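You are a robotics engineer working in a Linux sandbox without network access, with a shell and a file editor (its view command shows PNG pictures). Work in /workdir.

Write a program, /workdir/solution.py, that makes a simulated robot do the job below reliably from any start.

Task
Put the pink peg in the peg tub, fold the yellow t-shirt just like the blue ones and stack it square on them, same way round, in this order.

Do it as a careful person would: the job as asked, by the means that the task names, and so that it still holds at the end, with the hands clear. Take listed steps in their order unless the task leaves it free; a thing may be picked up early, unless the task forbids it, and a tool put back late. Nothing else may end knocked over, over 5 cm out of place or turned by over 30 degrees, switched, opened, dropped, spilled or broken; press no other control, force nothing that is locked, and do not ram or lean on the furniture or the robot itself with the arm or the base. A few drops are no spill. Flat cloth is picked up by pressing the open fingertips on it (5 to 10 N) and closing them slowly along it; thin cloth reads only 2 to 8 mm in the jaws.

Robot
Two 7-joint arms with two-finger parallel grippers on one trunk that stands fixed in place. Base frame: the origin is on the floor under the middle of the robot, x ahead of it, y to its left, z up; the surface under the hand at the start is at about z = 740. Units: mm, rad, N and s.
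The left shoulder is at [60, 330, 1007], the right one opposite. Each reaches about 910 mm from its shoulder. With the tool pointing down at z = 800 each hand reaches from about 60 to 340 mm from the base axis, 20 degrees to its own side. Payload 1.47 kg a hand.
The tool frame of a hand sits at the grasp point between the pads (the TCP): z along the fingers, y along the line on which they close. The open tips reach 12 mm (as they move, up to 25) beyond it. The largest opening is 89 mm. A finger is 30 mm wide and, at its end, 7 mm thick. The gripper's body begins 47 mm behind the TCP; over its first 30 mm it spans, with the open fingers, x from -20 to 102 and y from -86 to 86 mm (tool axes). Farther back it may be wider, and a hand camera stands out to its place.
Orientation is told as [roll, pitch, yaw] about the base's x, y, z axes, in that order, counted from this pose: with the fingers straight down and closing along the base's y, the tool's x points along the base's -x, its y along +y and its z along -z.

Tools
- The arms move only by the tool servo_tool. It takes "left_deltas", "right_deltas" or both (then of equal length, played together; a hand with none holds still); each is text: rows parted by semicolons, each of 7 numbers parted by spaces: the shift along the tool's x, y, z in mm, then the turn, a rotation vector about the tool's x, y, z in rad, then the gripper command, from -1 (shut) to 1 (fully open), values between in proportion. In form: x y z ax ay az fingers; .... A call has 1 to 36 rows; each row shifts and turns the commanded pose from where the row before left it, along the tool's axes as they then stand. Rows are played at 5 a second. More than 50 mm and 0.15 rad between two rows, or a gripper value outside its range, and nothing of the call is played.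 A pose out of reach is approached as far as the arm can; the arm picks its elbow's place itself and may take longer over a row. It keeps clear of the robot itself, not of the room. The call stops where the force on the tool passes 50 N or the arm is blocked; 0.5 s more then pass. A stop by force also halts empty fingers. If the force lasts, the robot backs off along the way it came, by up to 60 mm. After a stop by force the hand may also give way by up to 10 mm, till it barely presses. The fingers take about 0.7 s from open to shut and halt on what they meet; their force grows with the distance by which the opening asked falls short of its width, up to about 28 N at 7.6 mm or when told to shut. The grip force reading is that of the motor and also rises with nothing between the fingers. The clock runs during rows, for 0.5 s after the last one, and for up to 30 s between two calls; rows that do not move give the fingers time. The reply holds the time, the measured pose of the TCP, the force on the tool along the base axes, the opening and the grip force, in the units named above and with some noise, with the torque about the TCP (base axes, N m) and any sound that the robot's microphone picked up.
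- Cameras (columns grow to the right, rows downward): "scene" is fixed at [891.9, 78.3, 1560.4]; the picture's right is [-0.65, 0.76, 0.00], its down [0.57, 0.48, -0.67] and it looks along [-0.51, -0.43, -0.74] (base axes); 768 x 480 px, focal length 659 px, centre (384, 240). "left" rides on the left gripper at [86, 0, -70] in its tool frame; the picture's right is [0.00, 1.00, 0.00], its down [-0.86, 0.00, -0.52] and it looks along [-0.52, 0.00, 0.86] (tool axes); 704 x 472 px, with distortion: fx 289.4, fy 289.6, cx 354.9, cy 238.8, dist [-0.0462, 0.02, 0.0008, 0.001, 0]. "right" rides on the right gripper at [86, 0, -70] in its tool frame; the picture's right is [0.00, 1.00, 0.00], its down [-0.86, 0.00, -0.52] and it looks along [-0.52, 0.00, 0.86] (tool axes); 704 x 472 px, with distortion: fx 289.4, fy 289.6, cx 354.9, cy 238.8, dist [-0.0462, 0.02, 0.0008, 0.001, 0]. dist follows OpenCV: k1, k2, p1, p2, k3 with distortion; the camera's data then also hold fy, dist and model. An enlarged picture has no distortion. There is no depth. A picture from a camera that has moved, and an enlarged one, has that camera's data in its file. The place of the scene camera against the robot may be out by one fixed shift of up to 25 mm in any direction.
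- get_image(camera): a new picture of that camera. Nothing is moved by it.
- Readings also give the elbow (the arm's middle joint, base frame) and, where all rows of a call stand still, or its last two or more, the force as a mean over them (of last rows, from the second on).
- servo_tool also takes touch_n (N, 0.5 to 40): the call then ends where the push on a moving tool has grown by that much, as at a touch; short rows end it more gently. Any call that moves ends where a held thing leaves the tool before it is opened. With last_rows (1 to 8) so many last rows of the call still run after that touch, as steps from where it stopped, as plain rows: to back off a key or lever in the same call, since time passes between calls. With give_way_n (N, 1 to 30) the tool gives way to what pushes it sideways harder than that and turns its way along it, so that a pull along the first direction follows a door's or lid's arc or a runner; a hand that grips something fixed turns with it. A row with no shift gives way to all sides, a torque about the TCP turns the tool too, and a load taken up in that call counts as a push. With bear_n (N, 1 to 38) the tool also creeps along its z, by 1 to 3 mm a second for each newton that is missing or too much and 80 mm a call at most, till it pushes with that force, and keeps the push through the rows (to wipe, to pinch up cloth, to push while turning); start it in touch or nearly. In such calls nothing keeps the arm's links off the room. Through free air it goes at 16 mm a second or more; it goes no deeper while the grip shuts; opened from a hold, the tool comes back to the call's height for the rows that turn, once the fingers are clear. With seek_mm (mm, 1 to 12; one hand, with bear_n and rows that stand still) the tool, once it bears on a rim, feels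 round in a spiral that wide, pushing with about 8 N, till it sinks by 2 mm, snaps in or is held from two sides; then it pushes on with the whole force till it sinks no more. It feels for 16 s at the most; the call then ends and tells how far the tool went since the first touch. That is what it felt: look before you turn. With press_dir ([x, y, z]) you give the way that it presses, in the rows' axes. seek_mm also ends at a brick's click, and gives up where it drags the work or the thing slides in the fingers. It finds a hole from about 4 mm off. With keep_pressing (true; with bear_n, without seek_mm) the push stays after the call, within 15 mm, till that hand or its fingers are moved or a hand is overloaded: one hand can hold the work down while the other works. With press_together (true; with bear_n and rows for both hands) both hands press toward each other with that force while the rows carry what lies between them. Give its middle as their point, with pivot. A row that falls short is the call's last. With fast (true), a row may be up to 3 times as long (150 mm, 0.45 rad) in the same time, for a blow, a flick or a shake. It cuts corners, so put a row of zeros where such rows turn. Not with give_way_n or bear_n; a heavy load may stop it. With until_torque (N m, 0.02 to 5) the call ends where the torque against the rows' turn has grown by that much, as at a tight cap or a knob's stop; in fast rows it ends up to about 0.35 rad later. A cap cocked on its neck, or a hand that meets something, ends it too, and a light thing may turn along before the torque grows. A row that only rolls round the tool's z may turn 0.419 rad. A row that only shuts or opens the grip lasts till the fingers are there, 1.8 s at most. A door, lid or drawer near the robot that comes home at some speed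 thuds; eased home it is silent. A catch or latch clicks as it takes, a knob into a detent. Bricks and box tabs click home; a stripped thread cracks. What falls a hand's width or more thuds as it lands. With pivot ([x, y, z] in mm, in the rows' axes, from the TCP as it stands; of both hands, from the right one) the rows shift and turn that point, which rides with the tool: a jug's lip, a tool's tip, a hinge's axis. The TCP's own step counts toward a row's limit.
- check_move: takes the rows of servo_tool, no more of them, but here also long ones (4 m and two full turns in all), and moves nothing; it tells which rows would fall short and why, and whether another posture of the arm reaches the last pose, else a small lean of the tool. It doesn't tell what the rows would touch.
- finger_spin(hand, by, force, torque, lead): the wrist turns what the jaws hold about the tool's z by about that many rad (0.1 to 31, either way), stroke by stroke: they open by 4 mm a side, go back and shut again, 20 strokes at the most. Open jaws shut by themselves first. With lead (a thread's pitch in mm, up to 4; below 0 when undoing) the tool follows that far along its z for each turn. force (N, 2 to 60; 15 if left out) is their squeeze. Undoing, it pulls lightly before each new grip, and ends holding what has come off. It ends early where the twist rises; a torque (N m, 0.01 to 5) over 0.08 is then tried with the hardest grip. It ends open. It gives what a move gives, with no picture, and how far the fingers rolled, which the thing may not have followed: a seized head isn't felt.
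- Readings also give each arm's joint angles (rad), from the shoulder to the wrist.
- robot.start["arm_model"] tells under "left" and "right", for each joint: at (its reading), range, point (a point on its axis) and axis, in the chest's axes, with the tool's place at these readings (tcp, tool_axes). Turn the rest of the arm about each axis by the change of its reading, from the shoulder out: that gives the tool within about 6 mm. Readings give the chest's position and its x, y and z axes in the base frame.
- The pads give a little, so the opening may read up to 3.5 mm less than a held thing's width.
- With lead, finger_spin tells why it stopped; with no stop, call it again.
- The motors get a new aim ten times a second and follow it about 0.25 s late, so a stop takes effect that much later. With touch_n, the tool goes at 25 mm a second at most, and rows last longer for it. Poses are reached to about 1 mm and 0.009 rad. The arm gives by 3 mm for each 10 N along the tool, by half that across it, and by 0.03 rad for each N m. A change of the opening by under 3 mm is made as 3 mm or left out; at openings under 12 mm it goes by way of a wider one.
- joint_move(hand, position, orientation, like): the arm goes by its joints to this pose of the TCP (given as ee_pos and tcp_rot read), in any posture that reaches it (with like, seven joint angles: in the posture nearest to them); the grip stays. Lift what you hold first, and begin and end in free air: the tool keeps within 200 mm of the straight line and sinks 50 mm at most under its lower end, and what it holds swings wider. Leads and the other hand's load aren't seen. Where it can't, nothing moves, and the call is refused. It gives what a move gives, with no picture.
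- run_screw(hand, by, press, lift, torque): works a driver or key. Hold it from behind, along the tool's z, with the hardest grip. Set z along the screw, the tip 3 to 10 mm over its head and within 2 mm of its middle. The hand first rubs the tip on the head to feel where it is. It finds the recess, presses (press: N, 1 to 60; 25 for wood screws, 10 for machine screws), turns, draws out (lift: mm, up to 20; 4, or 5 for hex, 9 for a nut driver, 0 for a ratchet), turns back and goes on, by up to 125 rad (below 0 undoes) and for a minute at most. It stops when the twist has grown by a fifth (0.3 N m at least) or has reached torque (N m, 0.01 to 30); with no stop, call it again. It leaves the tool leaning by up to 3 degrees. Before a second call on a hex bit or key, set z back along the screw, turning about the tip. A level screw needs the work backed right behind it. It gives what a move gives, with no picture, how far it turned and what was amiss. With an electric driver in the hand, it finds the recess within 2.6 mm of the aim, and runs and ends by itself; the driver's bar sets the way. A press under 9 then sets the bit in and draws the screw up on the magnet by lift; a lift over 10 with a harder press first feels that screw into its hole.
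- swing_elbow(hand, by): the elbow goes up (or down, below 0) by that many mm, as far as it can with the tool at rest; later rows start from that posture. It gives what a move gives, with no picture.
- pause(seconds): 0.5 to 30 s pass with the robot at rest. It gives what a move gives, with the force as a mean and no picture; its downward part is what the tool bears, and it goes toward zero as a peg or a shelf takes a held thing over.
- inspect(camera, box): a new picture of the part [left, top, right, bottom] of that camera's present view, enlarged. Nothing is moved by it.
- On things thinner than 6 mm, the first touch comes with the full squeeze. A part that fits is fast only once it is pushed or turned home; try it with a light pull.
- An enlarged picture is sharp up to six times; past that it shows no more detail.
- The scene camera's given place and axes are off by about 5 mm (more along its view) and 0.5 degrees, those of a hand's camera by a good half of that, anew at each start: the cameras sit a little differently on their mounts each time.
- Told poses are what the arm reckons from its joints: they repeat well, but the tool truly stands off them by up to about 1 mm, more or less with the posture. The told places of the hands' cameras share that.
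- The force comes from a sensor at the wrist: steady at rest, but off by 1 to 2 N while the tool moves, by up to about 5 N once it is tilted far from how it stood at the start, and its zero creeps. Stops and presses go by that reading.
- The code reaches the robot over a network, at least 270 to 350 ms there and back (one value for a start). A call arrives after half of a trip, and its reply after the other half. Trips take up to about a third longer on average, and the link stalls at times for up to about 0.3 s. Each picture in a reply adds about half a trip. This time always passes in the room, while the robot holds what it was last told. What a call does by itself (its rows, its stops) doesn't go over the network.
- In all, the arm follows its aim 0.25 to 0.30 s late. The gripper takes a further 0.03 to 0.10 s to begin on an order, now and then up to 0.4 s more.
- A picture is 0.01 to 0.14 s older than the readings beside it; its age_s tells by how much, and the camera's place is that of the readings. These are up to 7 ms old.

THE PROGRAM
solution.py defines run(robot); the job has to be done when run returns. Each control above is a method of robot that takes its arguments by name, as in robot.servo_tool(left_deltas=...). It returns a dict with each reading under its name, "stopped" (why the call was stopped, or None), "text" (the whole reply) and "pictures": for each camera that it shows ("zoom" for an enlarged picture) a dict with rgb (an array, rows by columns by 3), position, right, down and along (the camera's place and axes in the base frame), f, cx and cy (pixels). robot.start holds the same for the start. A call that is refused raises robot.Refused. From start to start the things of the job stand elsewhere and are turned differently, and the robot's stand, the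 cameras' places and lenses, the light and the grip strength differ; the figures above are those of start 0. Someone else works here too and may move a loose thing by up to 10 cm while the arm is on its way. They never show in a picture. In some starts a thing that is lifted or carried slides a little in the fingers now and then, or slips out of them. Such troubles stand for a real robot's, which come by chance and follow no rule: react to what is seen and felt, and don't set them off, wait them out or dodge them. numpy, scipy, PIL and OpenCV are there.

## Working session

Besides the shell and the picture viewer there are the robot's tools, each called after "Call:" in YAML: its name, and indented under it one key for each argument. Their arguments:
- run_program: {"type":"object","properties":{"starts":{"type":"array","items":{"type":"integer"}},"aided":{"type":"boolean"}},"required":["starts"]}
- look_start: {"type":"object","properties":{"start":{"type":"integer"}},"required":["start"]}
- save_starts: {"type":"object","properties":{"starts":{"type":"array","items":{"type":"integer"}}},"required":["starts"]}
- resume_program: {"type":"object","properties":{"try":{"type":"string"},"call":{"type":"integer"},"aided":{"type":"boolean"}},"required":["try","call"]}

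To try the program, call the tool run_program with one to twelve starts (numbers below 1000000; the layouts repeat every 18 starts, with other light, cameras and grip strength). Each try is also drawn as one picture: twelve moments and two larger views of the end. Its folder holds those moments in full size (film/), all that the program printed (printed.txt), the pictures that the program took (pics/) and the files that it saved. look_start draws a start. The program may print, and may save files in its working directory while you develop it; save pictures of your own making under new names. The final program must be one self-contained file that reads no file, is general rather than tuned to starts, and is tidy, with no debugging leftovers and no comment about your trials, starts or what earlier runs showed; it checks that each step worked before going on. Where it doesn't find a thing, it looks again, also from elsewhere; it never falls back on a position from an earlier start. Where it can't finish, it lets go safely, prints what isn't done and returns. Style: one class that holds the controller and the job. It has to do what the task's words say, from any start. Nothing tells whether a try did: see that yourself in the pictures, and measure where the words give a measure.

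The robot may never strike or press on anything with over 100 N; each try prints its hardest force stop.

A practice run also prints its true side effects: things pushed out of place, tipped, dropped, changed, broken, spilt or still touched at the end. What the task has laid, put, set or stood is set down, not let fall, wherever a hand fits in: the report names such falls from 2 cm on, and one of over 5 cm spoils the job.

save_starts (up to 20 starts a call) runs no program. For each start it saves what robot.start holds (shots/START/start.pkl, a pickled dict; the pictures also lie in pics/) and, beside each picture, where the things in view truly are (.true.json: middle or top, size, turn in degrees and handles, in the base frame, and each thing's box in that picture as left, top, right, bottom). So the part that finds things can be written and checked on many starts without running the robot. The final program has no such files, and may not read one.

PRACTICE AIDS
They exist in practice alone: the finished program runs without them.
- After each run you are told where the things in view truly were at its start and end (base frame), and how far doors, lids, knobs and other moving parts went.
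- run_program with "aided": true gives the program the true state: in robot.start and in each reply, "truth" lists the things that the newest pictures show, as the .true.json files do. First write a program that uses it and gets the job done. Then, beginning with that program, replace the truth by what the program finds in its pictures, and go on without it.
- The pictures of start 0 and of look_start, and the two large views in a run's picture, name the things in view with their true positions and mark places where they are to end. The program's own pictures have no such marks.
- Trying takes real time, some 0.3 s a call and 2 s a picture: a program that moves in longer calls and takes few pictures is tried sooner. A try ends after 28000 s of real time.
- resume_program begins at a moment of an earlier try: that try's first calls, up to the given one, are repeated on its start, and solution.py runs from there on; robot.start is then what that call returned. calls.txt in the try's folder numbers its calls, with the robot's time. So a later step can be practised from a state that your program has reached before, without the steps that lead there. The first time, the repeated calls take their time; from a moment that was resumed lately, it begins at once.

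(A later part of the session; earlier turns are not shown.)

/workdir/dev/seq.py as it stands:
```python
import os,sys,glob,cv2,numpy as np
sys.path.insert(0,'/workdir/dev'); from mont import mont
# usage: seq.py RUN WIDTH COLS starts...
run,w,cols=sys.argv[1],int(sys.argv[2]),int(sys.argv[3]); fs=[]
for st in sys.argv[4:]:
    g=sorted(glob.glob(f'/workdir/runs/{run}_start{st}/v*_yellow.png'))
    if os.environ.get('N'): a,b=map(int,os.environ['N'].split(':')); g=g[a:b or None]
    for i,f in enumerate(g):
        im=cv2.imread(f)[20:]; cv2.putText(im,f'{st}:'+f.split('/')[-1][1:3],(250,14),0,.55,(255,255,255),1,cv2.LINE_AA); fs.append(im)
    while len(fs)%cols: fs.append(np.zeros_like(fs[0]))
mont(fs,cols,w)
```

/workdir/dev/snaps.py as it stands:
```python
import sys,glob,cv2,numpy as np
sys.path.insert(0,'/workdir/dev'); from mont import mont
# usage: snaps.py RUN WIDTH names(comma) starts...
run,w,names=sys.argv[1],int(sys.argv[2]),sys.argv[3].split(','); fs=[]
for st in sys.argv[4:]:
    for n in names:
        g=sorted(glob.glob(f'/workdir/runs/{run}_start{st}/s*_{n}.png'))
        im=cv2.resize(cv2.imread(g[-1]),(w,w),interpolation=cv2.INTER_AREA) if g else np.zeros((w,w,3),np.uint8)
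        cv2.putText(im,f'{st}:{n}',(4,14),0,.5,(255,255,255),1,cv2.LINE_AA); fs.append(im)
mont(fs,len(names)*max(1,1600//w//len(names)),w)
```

Call:
run_program:
  starts: [55,57,59,60,61,62,64,65,69,70,58,63]
  aided: true

```text
start 55: the program ran to its end; ended at 355 s after 136 calls; force stops 0; side effects: none; picture: runs/024_start55/film.png
truly, at the start (base frame, mm): pink peg middle [572.0, -147.0, 748.0], turned -72.0 degrees; tee peg tub top [665.0, -395.0, 744.0], turned -90.0 degrees; yellow t-shirt middle [597.0, 47.0, 774.0], its own corners (two of the hem, then the upper outer ends) [[531.0, 65.0, 742.0], [584.0, 50.0, 741.0], [600.0, -51.0, 741.0], [561.0, 142.0, 745.0]], the middle of its top edge [684.0, 18.0, 742.0], 21% lying open; folded blue t-shirt middle [483.0, -333.0, 771.0], turned -89.0 degrees; folded blue t-shirt middle [481.0, -330.0, 750.0], turned -91.0 degrees; peg tub middle [665.0, -395.0, 757.0], turned -90.0 degrees
truly, at the end (base frame, mm): pink peg middle [672.0, -402.0, 752.0], turned 92.0 degrees; tee peg tub top [665.0, -395.0, 744.0], turned -90.0 degrees; yellow t-shirt middle [474.0, 183.0, 746.0], its own corners (two of the hem, then the upper outer ends) [[316.0, -18.0, 723.0], [587.0, -12.0, 753.0], [640.0, 273.0, 741.0], [352.0, 303.0, 744.0]], the middle of its top edge [499.0, 321.0, 742.0], 75% lying open; folded blue t-shirt middle [483.0, -333.0, 771.0], turned -89.0 degrees; folded blue t-shirt middle [481.0, -330.0, 750.0], turned -91.0 degrees
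retrying: the shirt would not lie flat

start 57: the program ran to its end; ended at 339 s after 141 calls; force stops 0; side effects: none; picture: runs/024_start57/film.png
truly, at the start (base frame, mm): pink peg middle [618.0, -19.0, 748.0], turned 106.0 degrees; tee peg tub top [665.0, -295.0, 744.0], turned -90.0 degrees; yellow t-shirt middle [563.0, 171.0, 774.0], its own corners (two of the hem, then the upper outer ends) [[501.0, 200.0, 742.0], [551.0, 176.0, 741.0], [549.0, 74.0, 741.0], [544.0, 270.0, 745.0]], the middle of its top edge [644.0, 127.0, 742.0], 21% lying open; folded blue t-shirt middle [482.0, -207.0, 771.0], turned -89.0 degrees; folded blue t-shirt middle [480.0, -204.0, 750.0], turned -92.0 degrees
truly, at the end (base frame, mm): pink peg middle [661.0, -296.0, 752.0], turned 89.0 degrees; tee peg tub top [665.0, -295.0, 744.0], turned -90.0 degrees; yellow t-shirt middle [480.0, 82.0, 745.0], its own corners (two of the hem, then the upper outer ends) [[309.0, 225.0, 679.0], [500.0, 148.0, 742.0], [741.0, 83.0, 747.0], [346.0, -80.0, 752.0]], the middle of its top edge [548.0, -80.0, 742.0], 74% lying open; folded blue t-shirt middle [482.0, -207.0, 771.0], turned -89.0 degrees; folded blue t-shirt middle [480.0, -204.0, 750.0], turned -92.0 degrees; peg tub middle [665.0, -295.0, 757.0], turned -90.0 degrees
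retrying: the cloth is not in the hand
retrying: the shirt would not lie flat

start 59: the program ran to its end; ended at 349 s after 141 calls; force stops 0; side effects: none; picture: runs/024_start59/film.png
truly, at the start (base frame, mm): pink peg middle [632.0, 1.0, 748.0], turned -107.0 degrees; tee peg tub top [715.0, -245.0, 744.0], turned -90.0 degrees; yellow t-shirt middle [520.0, 200.0, 774.0], its own corners (two of the hem, then the upper outer ends) [[452.0, 210.0, 742.0], [507.0, 201.0, 741.0], [534.0, 103.0, 741.0], [474.0, 290.0, 745.0]], the middle of its top edge [610.0, 181.0, 742.0], 21% lying open; folded blue t-shirt middle [533.0, -183.0, 771.0], turned -89.0 degrees; folded blue t-shirt middle [531.0, -180.0, 750.0], turned -91.0 degrees; peg tub middle [715.0, -245.0, 757.0], turned -90.0 degrees
truly, at the end (base frame, mm): pink peg middle [719.0, -254.0, 752.0], turned -89.0 degrees; tee peg tub top [715.0, -245.0, 744.0], turned -90.0 degrees; yellow t-shirt middle [616.0, 171.0, 744.0], its own corners (two of the hem, then the upper outer ends) [[840.0, 23.0, 745.0], [831.0, 319.0, 746.0], [485.0, 344.0, 741.0], [481.0, -9.0, 745.0]], the middle of its top edge [417.0, 162.0, 742.0], 92% lying open; peg tub middle [715.0, -245.0, 757.0], turned -90.0 degrees; folded blue t-shirt middle [532.0, -185.0, 771.0], turned -89.0 degrees; folded blue t-shirt middle [531.0, -180.0, 750.0], turned -91.0 degrees
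retrying: the shirt would not lie flat

start 60: the program ran to its end; ended at 358 s after 154 calls; force stops 0; side effects: none; picture: runs/024_start60/film.png
truly, at the start (base frame, mm): pink peg middle [740.0, 101.0, 748.0], turned 116.0 degrees; tee peg tub top [715.0, -145.0, 744.0], turned -90.0 degrees; yellow t-shirt middle [580.0, 397.0, 774.0], its own corners (two of the hem, then the upper outer ends) [[514.0, 415.0, 742.0], [567.0, 400.0, 741.0], [583.0, 299.0, 741.0], [544.0, 492.0, 745.0]], the middle of its top edge [667.0, 368.0, 742.0], 21% lying open; folded blue t-shirt middle [533.0, -83.0, 771.0], turned -89.0 degrees; folded blue t-shirt middle [531.0, -80.0, 750.0], turned -91.0 degrees; peg tub middle [715.0, -145.0, 757.0], turned -90.0 degrees
truly, at the end (base frame, mm): pink peg middle [712.0, -153.0, 752.0], turned 119.0 degrees; tee peg tub top [709.0, -146.0, 744.0], turned -92.0 degrees; yellow t-shirt middle [491.0, -48.0, 786.0], its own corners (two of the hem, then the upper outer ends) [[454.0, 89.0, 751.0], [484.0, 61.0, 749.0], [458.0, -172.0, 753.0], [487.0, -6.0, 802.0]], the middle of its top edge [610.0, -94.0, 789.0], 37% lying open
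retrying: the cloth is not in the hand

start 61: the program ran to its end; ended at 437 s after 179 calls; force stops 0; side effects: tee peg was dropped, not set down; picture: runs/024_start61/film.png
truly, at the start (base frame, mm): pink peg middle [670.0, -84.0, 748.0], turned 117.0 degrees; tee peg tub top [760.0, -252.0, 744.0], turned -54.0 degrees; yellow t-shirt middle [629.0, 201.0, 774.0], its own corners (two of the hem, then the upper outer ends) [[561.0, 212.0, 742.0], [616.0, 202.0, 741.0], [641.0, 104.0, 741.0], [584.0, 291.0, 745.0]], the middle of its top edge [718.0, 180.0, 742.0], 21% lying open; folded blue t-shirt middle [542.0, -285.0, 771.0], turned -87.0 degrees; folded blue t-shirt middle [541.0, -280.0, 750.0], turned -90.0 degrees
truly, at the end (base frame, mm): pink peg middle [779.0, -281.0, 751.0], turned -154.0 degrees; tee peg tub top [760.0, -252.0, 744.0], turned -54.0 degrees; yellow t-shirt middle [497.0, -251.0, 789.0], its own corners (two of the hem, then the upper outer ends) [[458.0, -142.0, 752.0], [515.0, -164.0, 764.0], [483.0, -306.0, 792.0], [465.0, -259.0, 797.0]], the middle of its top edge [601.0, -267.0, 783.0], 32% lying open
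retrying: the peg is not in the hand
retrying: a move fell short (stopped in row 6 (right hand): the held thing left the tool; the commanded pose is now the measured one)
retrying: the cloth is not in the hand
retrying: the cloth is not in the hand

start 62: the program ran to its end; ended at 372 s after 149 calls; force stops 0; side effects: none; picture: runs/024_start62/film.png
truly, at the start (base frame, mm): pink peg middle [695.0, -85.0, 748.0], turned -76.0 degrees; tee peg tub top [765.0, -345.0, 744.0], turned -90.0 degrees; yellow t-shirt middle [658.0, 74.0, 774.0], its own corners (two of the hem, then the upper outer ends) [[591.0, 88.0, 742.0], [645.0, 76.0, 741.0], [666.0, -24.0, 741.0], [617.0, 166.0, 745.0]], the middle of its top edge [746.0, 49.0, 742.0], 21% lying open; folded blue t-shirt middle [583.0, -283.0, 771.0], turned -89.0 degrees; folded blue t-shirt middle [581.0, -280.0, 750.0], turned -91.0 degrees
truly, at the end (base frame, mm): pink peg middle [771.0, -351.0, 752.0], turned 101.0 degrees; tee peg tub top [765.0, -345.0, 744.0], turned -90.0 degrees; yellow t-shirt middle [542.0, -245.0, 786.0], its own corners (two of the hem, then the upper outer ends) [[529.0, -123.0, 752.0], [566.0, -163.0, 747.0], [519.0, -381.0, 749.0], [544.0, -202.0, 806.0]], the middle of its top edge [661.0, -299.0, 783.0], 36% lying open

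start 64: the program ran to its end; ended at 397 s after 163 calls; force stops 0; side effects: none; picture: runs/024_start64/film.png
truly, at the start (base frame, mm): pink peg middle [759.0, -321.0, 748.0], turned -96.0 degrees; tee peg tub top [665.0, -495.0, 744.0], turned -90.0 degrees; yellow t-shirt middle [502.0, 63.0, 774.0], its own corners (two of the hem, then the upper outer ends) [[434.0, 52.0, 742.0], [489.0, 60.0, 741.0], [545.0, -25.0, 741.0], [430.0, 134.0, 745.0]], the middle of its top edge [593.0, 73.0, 742.0], 21% lying open; folded blue t-shirt middle [561.0, -300.0, 771.0], turned -78.0 degrees; folded blue t-shirt middle [560.0, -291.0, 750.0], turned -81.0 degrees
truly, at the end (base frame, mm): pink peg middle [665.0, -497.0, 752.0], turned 89.0 degrees; tee peg tub top [665.0, -495.0, 744.0], turned -90.0 degrees; yellow t-shirt middle [511.0, -261.0, 789.0], its own corners (two of the hem, then the upper outer ends) [[456.0, -132.0, 749.0], [494.0, -157.0, 749.0], [507.0, -285.0, 792.0], [501.0, -273.0, 801.0]], the middle of its top edge [651.0, -292.0, 787.0], 30% lying open
retrying: the cloth is not in the hand
retrying: the cloth is not in the hand

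start 65: the program ran to its end; ended at 338 s after 133 calls; force stops 0; side effects: none; picture: runs/024_start65/film.png
truly, at the start (base frame, mm): pink peg middle [748.0, 137.0, 748.0], turned 157.0 degrees; tee peg tub top [665.0, -195.0, 744.0], turned -90.0 degrees; yellow t-shirt middle [462.0, 324.0, 774.0], its own corners (two of the hem, then the upper outer ends) [[394.0, 317.0, 742.0], [449.0, 322.0, 741.0], [499.0, 233.0, 741.0], [395.0, 399.0, 745.0]], the middle of its top edge [554.0, 327.0, 742.0], 21% lying open; folded blue t-shirt middle [483.0, -133.0, 771.0], turned -89.0 degrees; folded blue t-shirt middle [481.0, -130.0, 750.0], turned -91.0 degrees; peg tub middle [665.0, -195.0, 757.0], turned -90.0 degrees
truly, at the end (base frame, mm): pink peg middle [667.0, -197.0, 752.0], turned 114.0 degrees; tee peg tub top [665.0, -195.0, 744.0], turned -90.0 degrees; yellow t-shirt middle [395.0, 268.0, 754.0], its own corners (two of the hem, then the upper outer ends) [[458.0, 244.0, 745.0], [323.0, 44.0, 716.0], [425.0, 127.0, 743.0], [462.0, 504.0, 761.0]], the middle of its top edge [420.0, 297.0, 742.0], 40% lying open; peg tub middle [665.0, -195.0, 757.0], turned -90.0 degrees; folded blue t-shirt middle [483.0, -133.0, 771.0], turned -89.0 degrees; folded blue t-shirt middle [481.0, -130.0, 750.0], turned -91.0 degrees
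retrying: the cloth is not in the hand
retrying: the shirt would not lie flat

start 69: the program ran to its end; ended at 333 s after 145 calls; force stops 0; side effects: house tee on the floor; picture: runs/024_start69/film.png
truly, at the start (base frame, mm): pink peg middle [755.0, 141.0, 748.0], turned 73.0 degrees; tee peg tub top [715.0, -45.0, 744.0], turned -90.0 degrees; yellow t-shirt middle [642.0, 419.0, 774.0], its own corners (two of the hem, then the upper outer ends) [[574.0, 409.0, 742.0], [629.0, 416.0, 741.0], [683.0, 330.0, 741.0], [572.0, 492.0, 745.0]], the middle of its top edge [734.0, 426.0, 742.0], 21% lying open; folded blue t-shirt middle [531.0, 23.0, 771.0], turned -87.0 degrees; folded blue t-shirt middle [530.0, 27.0, 750.0], turned -90.0 degrees
truly, at the end (base frame, mm): pink peg middle [715.0, -42.0, 752.0], turned -91.0 degrees; tee peg tub top [715.0, -46.0, 744.0], turned -90.0 degrees
retrying: the cloth is not in the hand
retrying: the cloth is not in the hand
retrying: the cloth is not in the hand
retrying: the shirt would not lie flat

start 70: the program ran to its end; ended at 383 s after 149 calls; force stops 0; side effects: none; picture: runs/024_start70/film.png
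truly, at the start (base frame, mm): pink peg middle [672.0, 144.0, 748.0], turned -125.0 degrees; tee peg tub top [665.0, -95.0, 744.0], turned -90.0 degrees; yellow t-shirt middle [566.0, 385.0, 774.0], its own corners (two of the hem, then the upper outer ends) [[497.0, 389.0, 742.0], [553.0, 385.0, 741.0], [588.0, 289.0, 741.0], [512.0, 470.0, 745.0]], the middle of its top edge [657.0, 373.0, 742.0], 21% lying open; folded blue t-shirt middle [482.0, -34.0, 771.0], turned -87.0 degrees; folded blue t-shirt middle [481.0, -30.0, 750.0], turned -90.0 degrees; peg tub middle [665.0, -95.0, 757.0], turned -90.0 degrees
truly, at the end (base frame, mm): pink peg middle [668.0, -96.0, 752.0], turned -91.0 degrees; tee peg tub top [665.0, -95.0, 744.0], turned -90.0 degrees; yellow t-shirt middle [486.0, 272.0, 744.0], its own corners (two of the hem, then the upper outer ends) [[563.0, 530.0, 742.0], [347.0, 441.0, 758.0], [346.0, 93.0, 761.0], [735.0, 255.0, 749.0]], the middle of its top edge [537.0, 85.0, 742.0], 91% lying open; folded blue t-shirt middle [479.0, -37.0, 771.0], turned -87.0 degrees; folded blue t-shirt middle [480.0, -31.0, 750.0], turned -90.0 degrees; peg tub middle [665.0, -95.0, 757.0], turned -90.0 degrees
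retrying: the peg is not in the hand
retrying: the cloth is not in the hand
retrying: the shirt would not lie flat

start 58: the program ran to its end; ended at 531 s after 218 calls; force stops 0; side effects: none; picture: runs/024_start58/film.png
truly, at the start (base frame, mm): pink peg middle [590.0, -219.0, 748.0], turned 98.0 degrees; tee peg tub top [665.0, -495.0, 744.0], turned -90.0 degrees; yellow t-shirt middle [573.0, -66.0, 774.0], its own corners (two of the hem, then the upper outer ends) [[509.0, -40.0, 742.0], [561.0, -61.0, 741.0], [564.0, -163.0, 741.0], [549.0, 33.0, 745.0]], the middle of its top edge [656.0, -105.0, 742.0], 20% lying open; folded blue t-shirt middle [483.0, -433.0, 771.0], turned -89.0 degrees; folded blue t-shirt middle [481.0, -430.0, 750.0], turned -91.0 degrees
truly, at the end (base frame, mm): pink peg middle [662.0, -494.0, 752.0], turned -91.0 degrees; tee peg tub top [665.0, -495.0, 744.0], turned -90.0 degrees; yellow t-shirt middle [427.0, -423.0, 784.0], its own corners (two of the hem, then the upper outer ends) [[296.0, -325.0, 681.0], [375.0, -313.0, 755.0], [432.0, -450.0, 790.0], [413.0, -393.0, 788.0]], the middle of its top edge [555.0, -446.0, 783.0], 30% lying open
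retrying: the cloth is not in the hand
retrying: the cloth is not in the hand
retrying: the cloth is not in the hand

start 63: the program ran to its end; ended at 506 s after 201 calls; force stops 0; side effects: none; picture: runs/024_start63/film.png
truly, at the start (base frame, mm): pink peg middle [725.0, -152.0, 748.0], turned 47.0 degrees; tee peg tub top [665.0, -295.0, 744.0], turned -90.0 degrees; yellow t-shirt middle [573.0, 137.0, 774.0], its own corners (two of the hem, then the upper outer ends) [[506.0, 151.0, 742.0], [560.0, 139.0, 741.0], [581.0, 39.0, 741.0], [532.0, 229.0, 745.0]], the middle of its top edge [661.0, 112.0, 742.0], 21% lying open; folded blue t-shirt middle [482.0, -231.0, 771.0], turned -87.0 degrees; folded blue t-shirt middle [482.0, -227.0, 750.0], turned -89.0 degrees
truly, at the end (base frame, mm): pink peg middle [662.0, -297.0, 752.0], turned 89.0 degrees; tee peg tub top [665.0, -295.0, 744.0], turned -90.0 degrees; yellow t-shirt middle [452.0, -227.0, 802.0], its own corners (two of the hem, then the upper outer ends) [[521.0, -210.0, 786.0], [424.0, -200.0, 782.0], [441.0, -245.0, 805.0], [405.0, -165.0, 816.0]], the middle of its top edge [552.0, -211.0, 783.0], 25% lying open
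retrying: the cloth is not in the hand
```

```bash
cd /workdir; for s in 60 61 62 64 58 63; do echo "== $s"; grep -E "VARIANT|FLAT|FOLDED|PACKAGE|HEM|RESULT|CRASH" runs/024_start$s/log.txt | sed "s/{'name.*own_corners'://" | cut -c1-250; done; python3 dev/snaps.py 024 310 raised,over,lift,down,end 60 61 62 64 58 63; cp /tmp/m.png /tmp/m1.png; N=-5:0 python3 dev/seq.py 024 300 5 60 61 62 64 58 63
```

```text
== 60
VARIANT wipe 1 24 inset 28 nip 14
FLAT 81 (array([844.68751303, 201.32096616]), np.float64(2.9773217520195363))
  HEM [360.87311306 282.2713623 ] 291.6442190078546 -16.781092977287045 [647.72898033 227.02946719]  [[639.0, 250.0, 753.0], [619.0, 218.0, 759.0], [443.0, 253.0, 831.0], [408.0, 303.0, 816.0]], 'lies_open': 0.38, 'neck': [346.0, 282.0, 940.0]}
FOLDED 132
  PACKAGE [451. 256.] -0.1 214.62353279033465 189.27141540863963
RESULT u -112 180 (90)  v -54 214 (222) fill 0.62 print True  [[454.0, 89.0, 751.0], [484.0, 61.0, 749.0], [458.0, -172.0, 753.0], [487.0, -6.0, 802.0]], 'lies_open': 0.37, 'neck': [610.0, -94.0, 789.0]}
== 61
VARIANT wipe 0 22 inset 14 nip 9
FLAT 96 (array([847.06763132,  76.16654534]), np.float64(3.1636597213853817))
  HEM [364.0535999   62.82606077] 284.33034506407756 -9.247965029320483 [648.53429179  62.90302131]  [[628.0, 89.0, 755.0], [617.0, 35.0, 759.0], [431.0, 36.0, 845.0], [436.0, 89.0, 825.0]], 'lies_open': 0.36, 'neck': [349.0, 59.0, 934.0]}
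FOLDED 157
  PACKAGE [466.  66.] -0.01 230.4609286482754 196.00977194539962
RESULT u -89 163 (90)  v -58 206 (220) fill 0.63 print True  [[458.0, -142.0, 752.0], [515.0, -164.0, 764.0], [483.0, -306.0, 792.0], [465.0, -259.0, 797.0]], 'lies_open': 0.32, 'neck': [601.0, -267.0, 783.0]}
== 62
VARIANT wipe 1 14 inset 28 nip 9
FLAT 86 (array([900.61733522,  39.2688567 ]), np.float64(3.041731966681635))
  HEM [416.05655782  76.36572574] 283.59624189595235 -16.504609509139684 [698.89480699  49.87506019]  [[679.0, 86.0, 752.0], [660.0, 31.0, 758.0], [440.0, 101.0, 869.0], [470.0, 93.0, 827.0]], 'lies_open': 0.38, 'neck': [395.0, 50.0, 938.0]}
FOLDED 127
  PACKAGE [511.  65.] -0.11 221.8875908715271 210.73765050805895
RESULT u -118 172 (91)  v -29 208 (222) fill 0.69 print True  [[529.0, -123.0, 752.0], [566.0, -163.0, 747.0], [519.0, -381.0, 749.0], [544.0, -202.0, 806.0]], 'lies_open': 0.36, 'neck': [661.0, -299.0, 783.0]}
== 64
VARIANT wipe 1 24 inset 14 nip 14
FLAT 84 (array([802.62921028,  67.47819388]), np.float64(-3.149083083606509))
  HEM [314.0000832   74.34553379] 300.0807643473903 -8.392354898165244 [614.09233462  66.37449951]  [[588.0, 94.0, 750.0], [594.0, 51.0, 755.0], [356.0, 130.0, 836.0], [354.0, 52.0, 836.0]], 'lies_open': 0.37, 'neck': [300.0, 66.0, 939.0]}
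FOLDED 141
  PACKAGE [422.  77.] -0.04 226.37550527563678 196.3310484168797
RESULT u -79 182 (91)  v -37 218 (221) fill 0.61 print True  [[456.0, -132.0, 749.0], [494.0, -157.0, 749.0], [507.0, -285.0, 792.0], [501.0, -273.0, 801.0]], 'lies_open': 0.3, 'neck': [651.0, -292.0, 787.0]}
== 58
VARIANT wipe 0 22 inset 14 nip 14
FLAT 126 (array([786.66022605,   4.6377974 ]), np.float64(-3.1693532078740185))
  HEM [306.04203043  19.75305339] 271.35007517609114 -13.785300990785501 [576.86299407  -2.08506636]  [[559.0, 25.0, 751.0], [571.0, -16.0, 753.0], [343.0, 12.0, 853.0], [354.0, 65.0, 811.0]], 'lies_open': 0.33, 'neck': [296.0, 18.0, 955.0]}
FOLDED 195
  PACKAGE [395.   4.] 0.01 223.91253132034456 188.01074124440746
RESULT u -103 116 (92)  v -54 226 (224) fill 0.65 print True  [[296.0, -325.0, 681.0], [375.0, -313.0, 755.0], [432.0, -450.0, 790.0], [413.0, -393.0, 788.0]], 'lies_open': 0.3, 'neck': [555.0, -446.0, 783.0]}
== 63
VARIANT wipe 1 14 inset 28 nip 14
FLAT 130 (array([797.93240763, 124.05514291]), np.float64(-3.111934065477043))
  HEM [316.07207165 106.26997294] 277.1380071889785 -20.526661570773474 [593.78355785  96.11372853]  [[568.0, 117.0, 749.0], [570.0, 53.0, 764.0], [348.0, 116.0, 835.0], [374.0, 145.0, 798.0]], 'lies_open': 0.34, 'neck': [292.0, 129.0, 945.0]}
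FOLDED 179
  PACKAGE [410.  86.] 0.09 224.02217034879789 195.1939342138186
RESULT u -100 97 (90)  v -9 219 (219) fill 0.80 print True  [[521.0, -210.0, 786.0], [424.0, -200.0, 782.0], [441.0, -245.0, 805.0], [405.0, -165.0, 816.0]], 'lies_open': 0.25, 'neck': [552.0, -211.0, 783.0]}
```

View /tmp/m1.png

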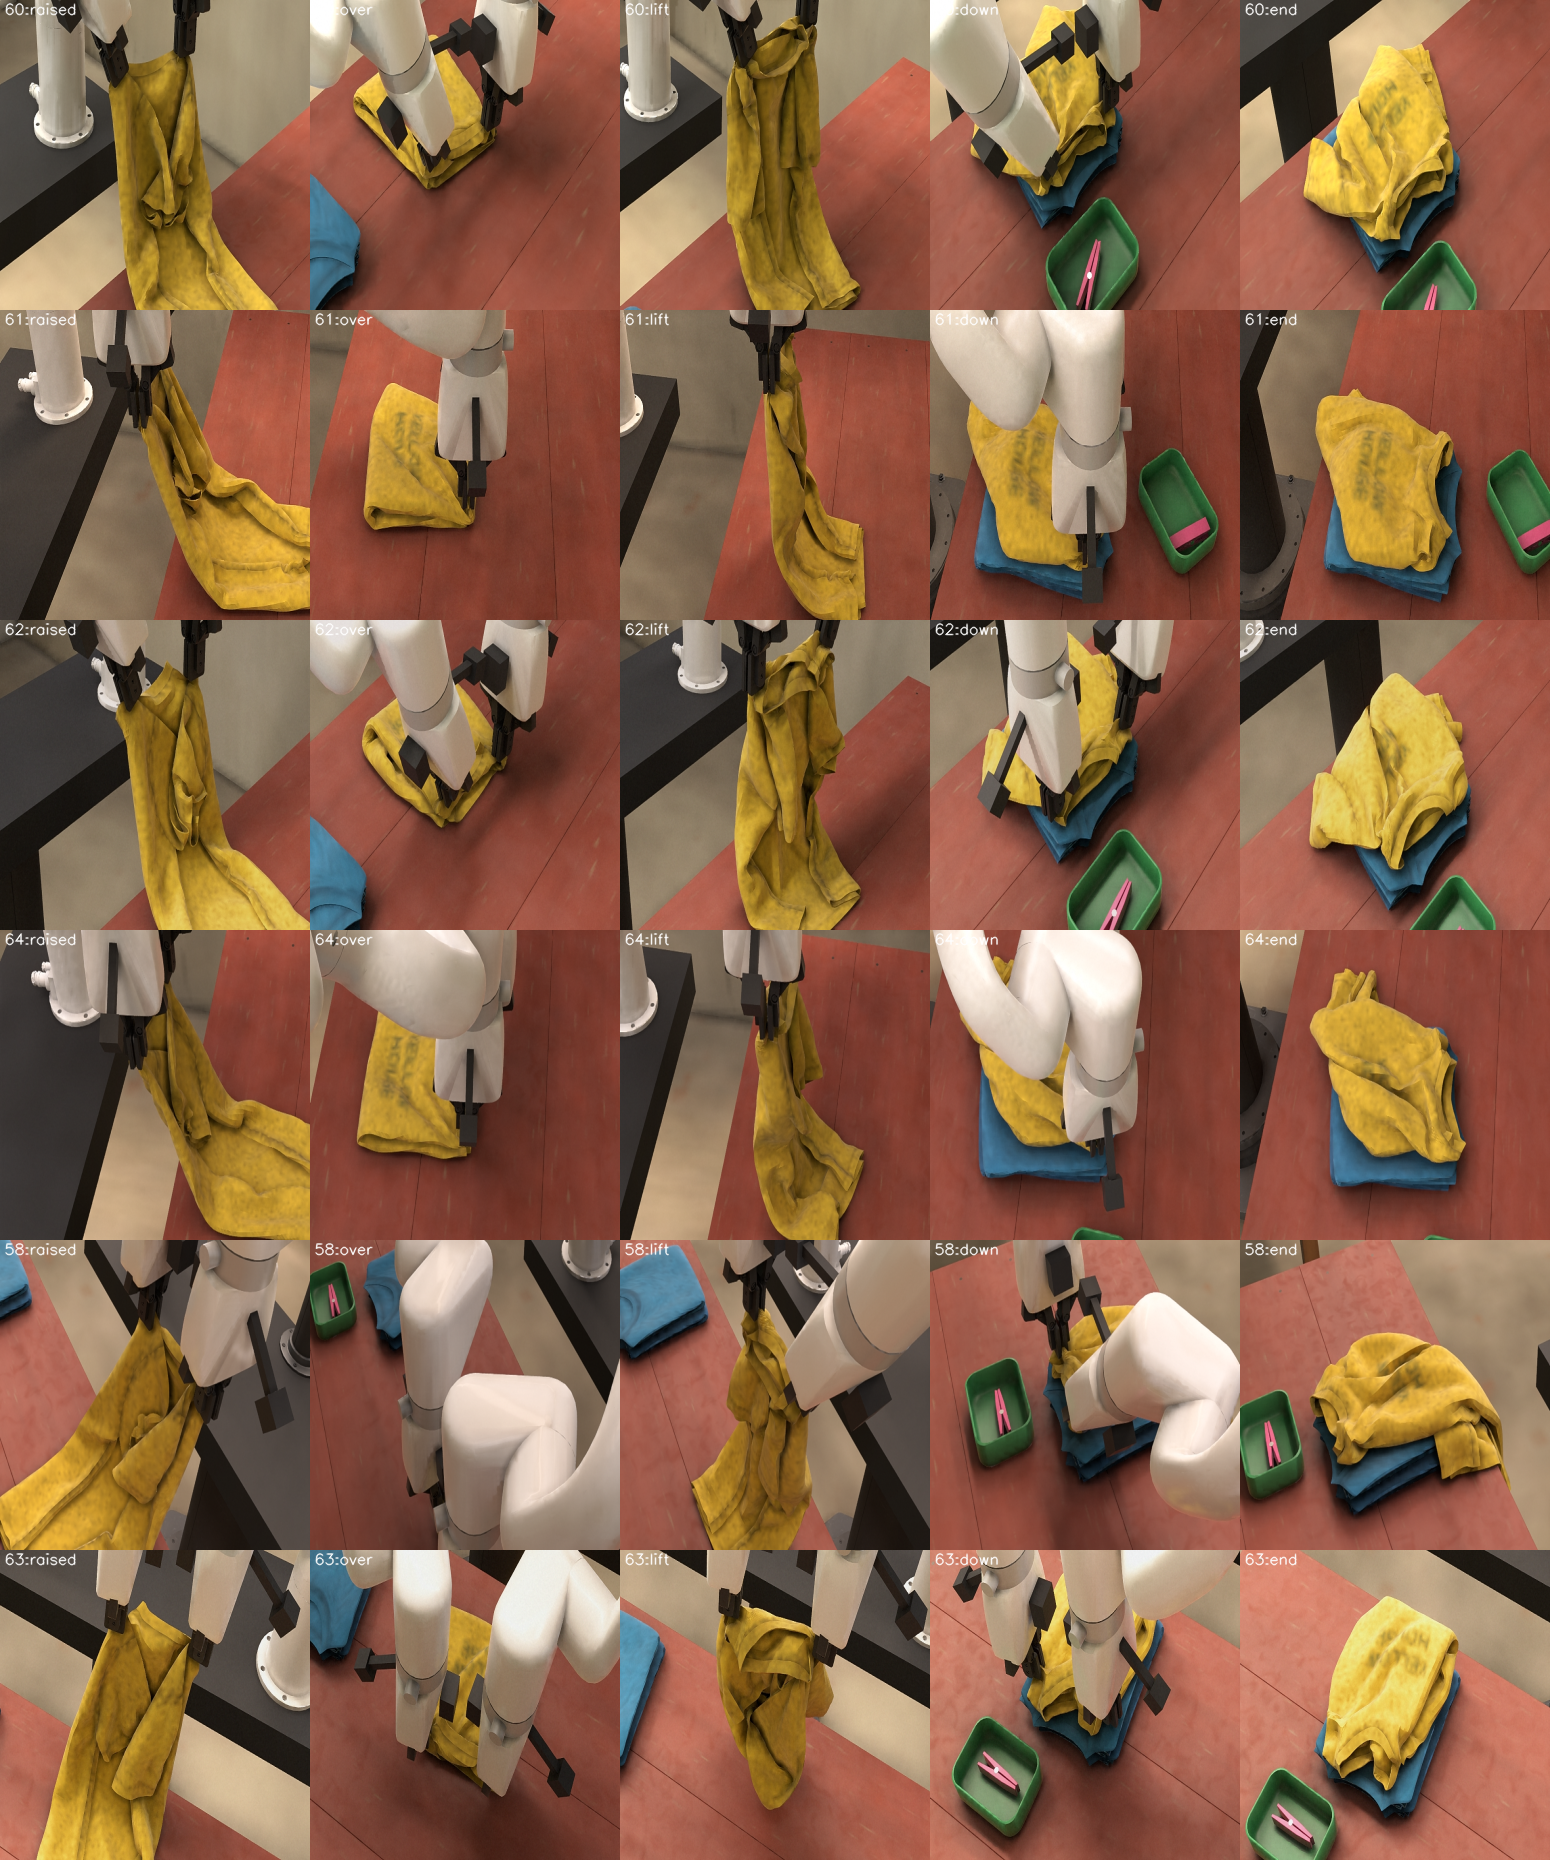

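View /tmp/m.png

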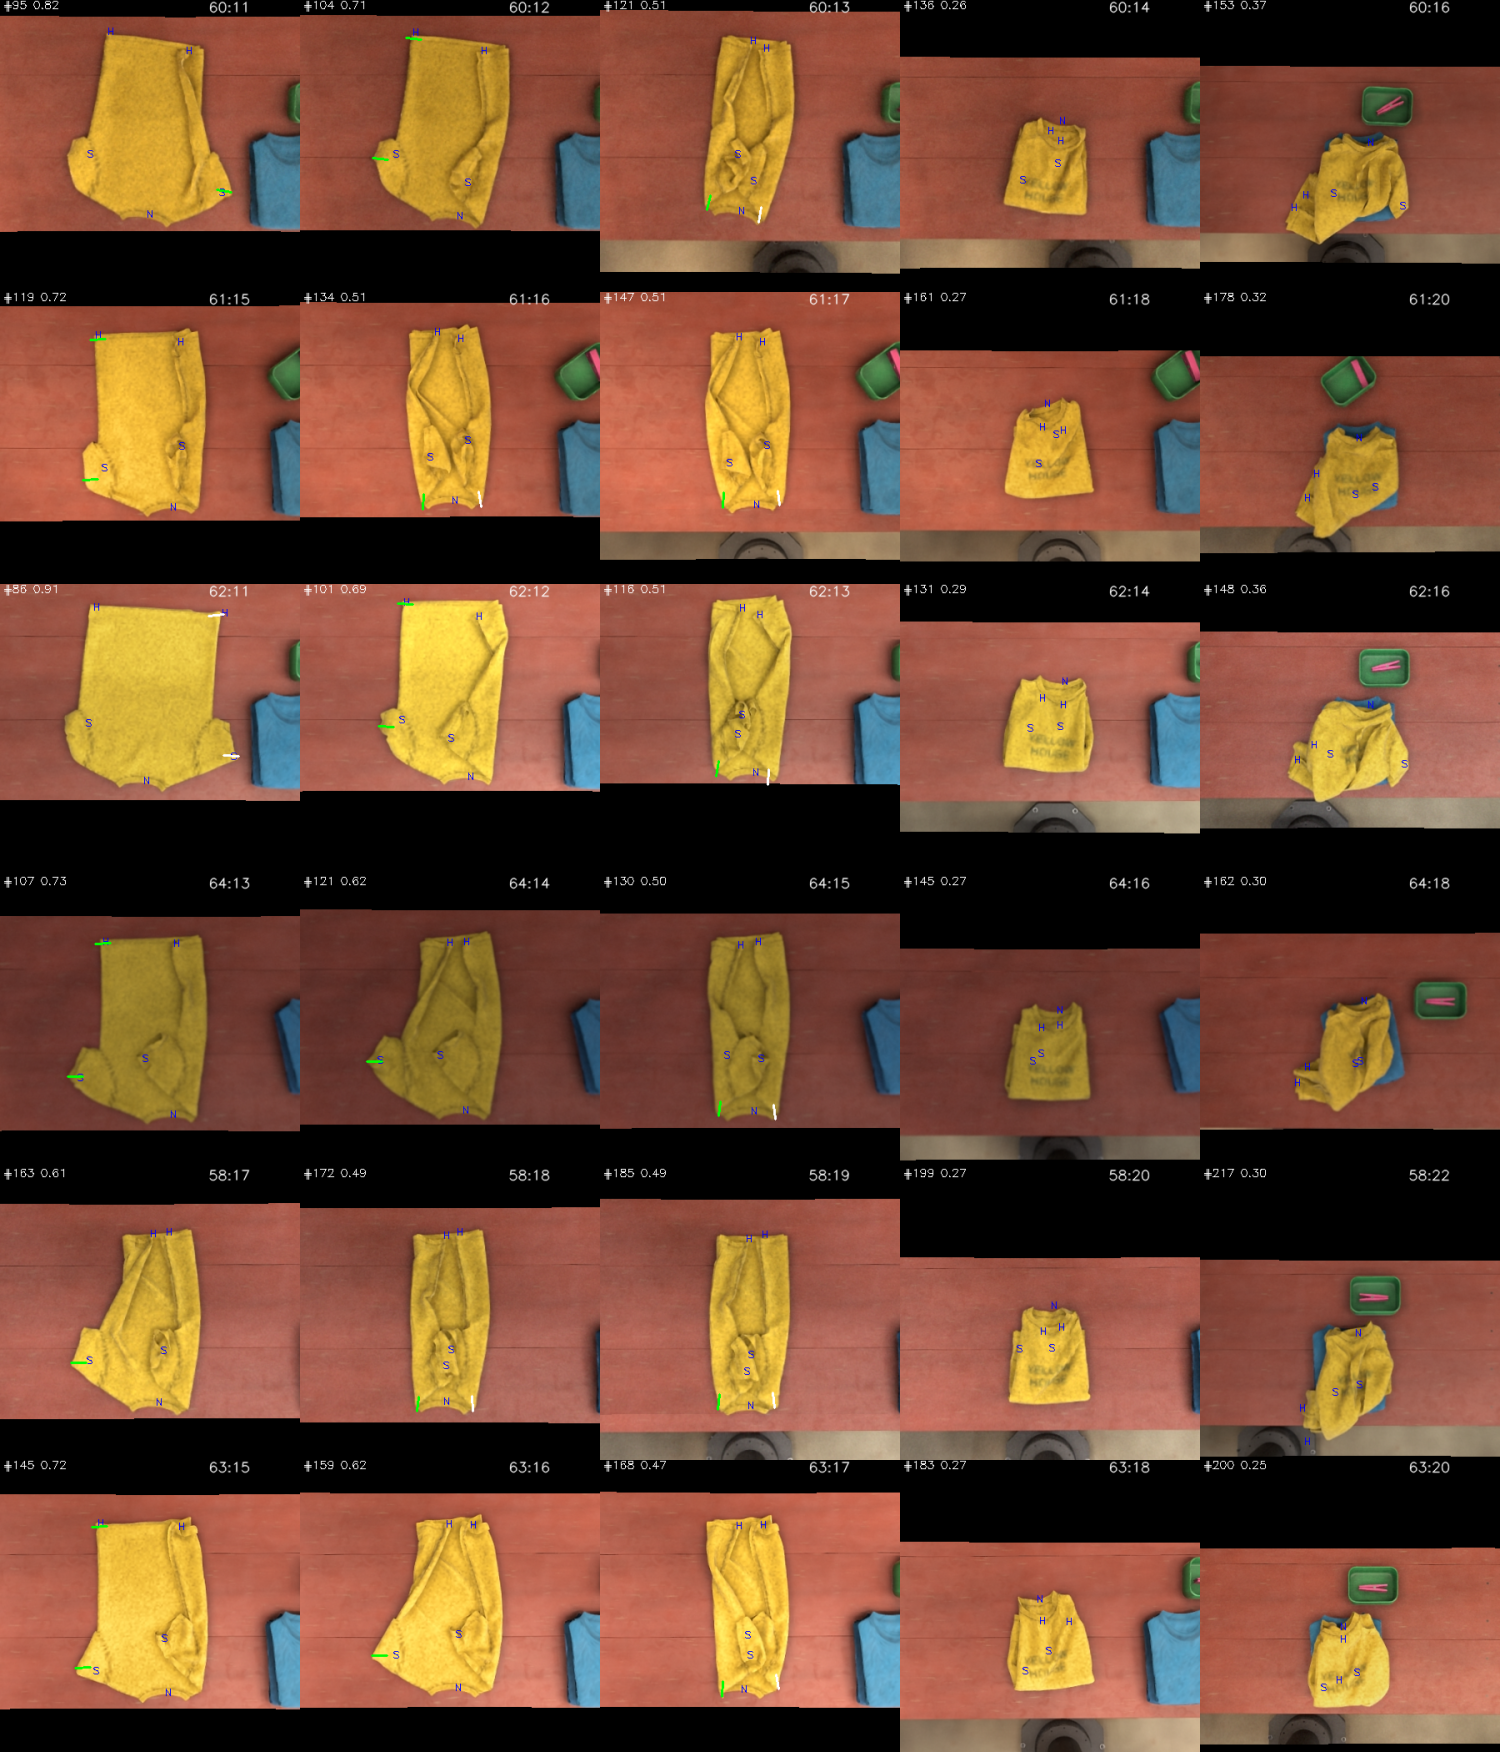

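```bash
cd /workdir; N=0:8 python3 dev/seq.py 024 200 8 55 57 59 65 69 70 58 63
```

```text
(no output)
```

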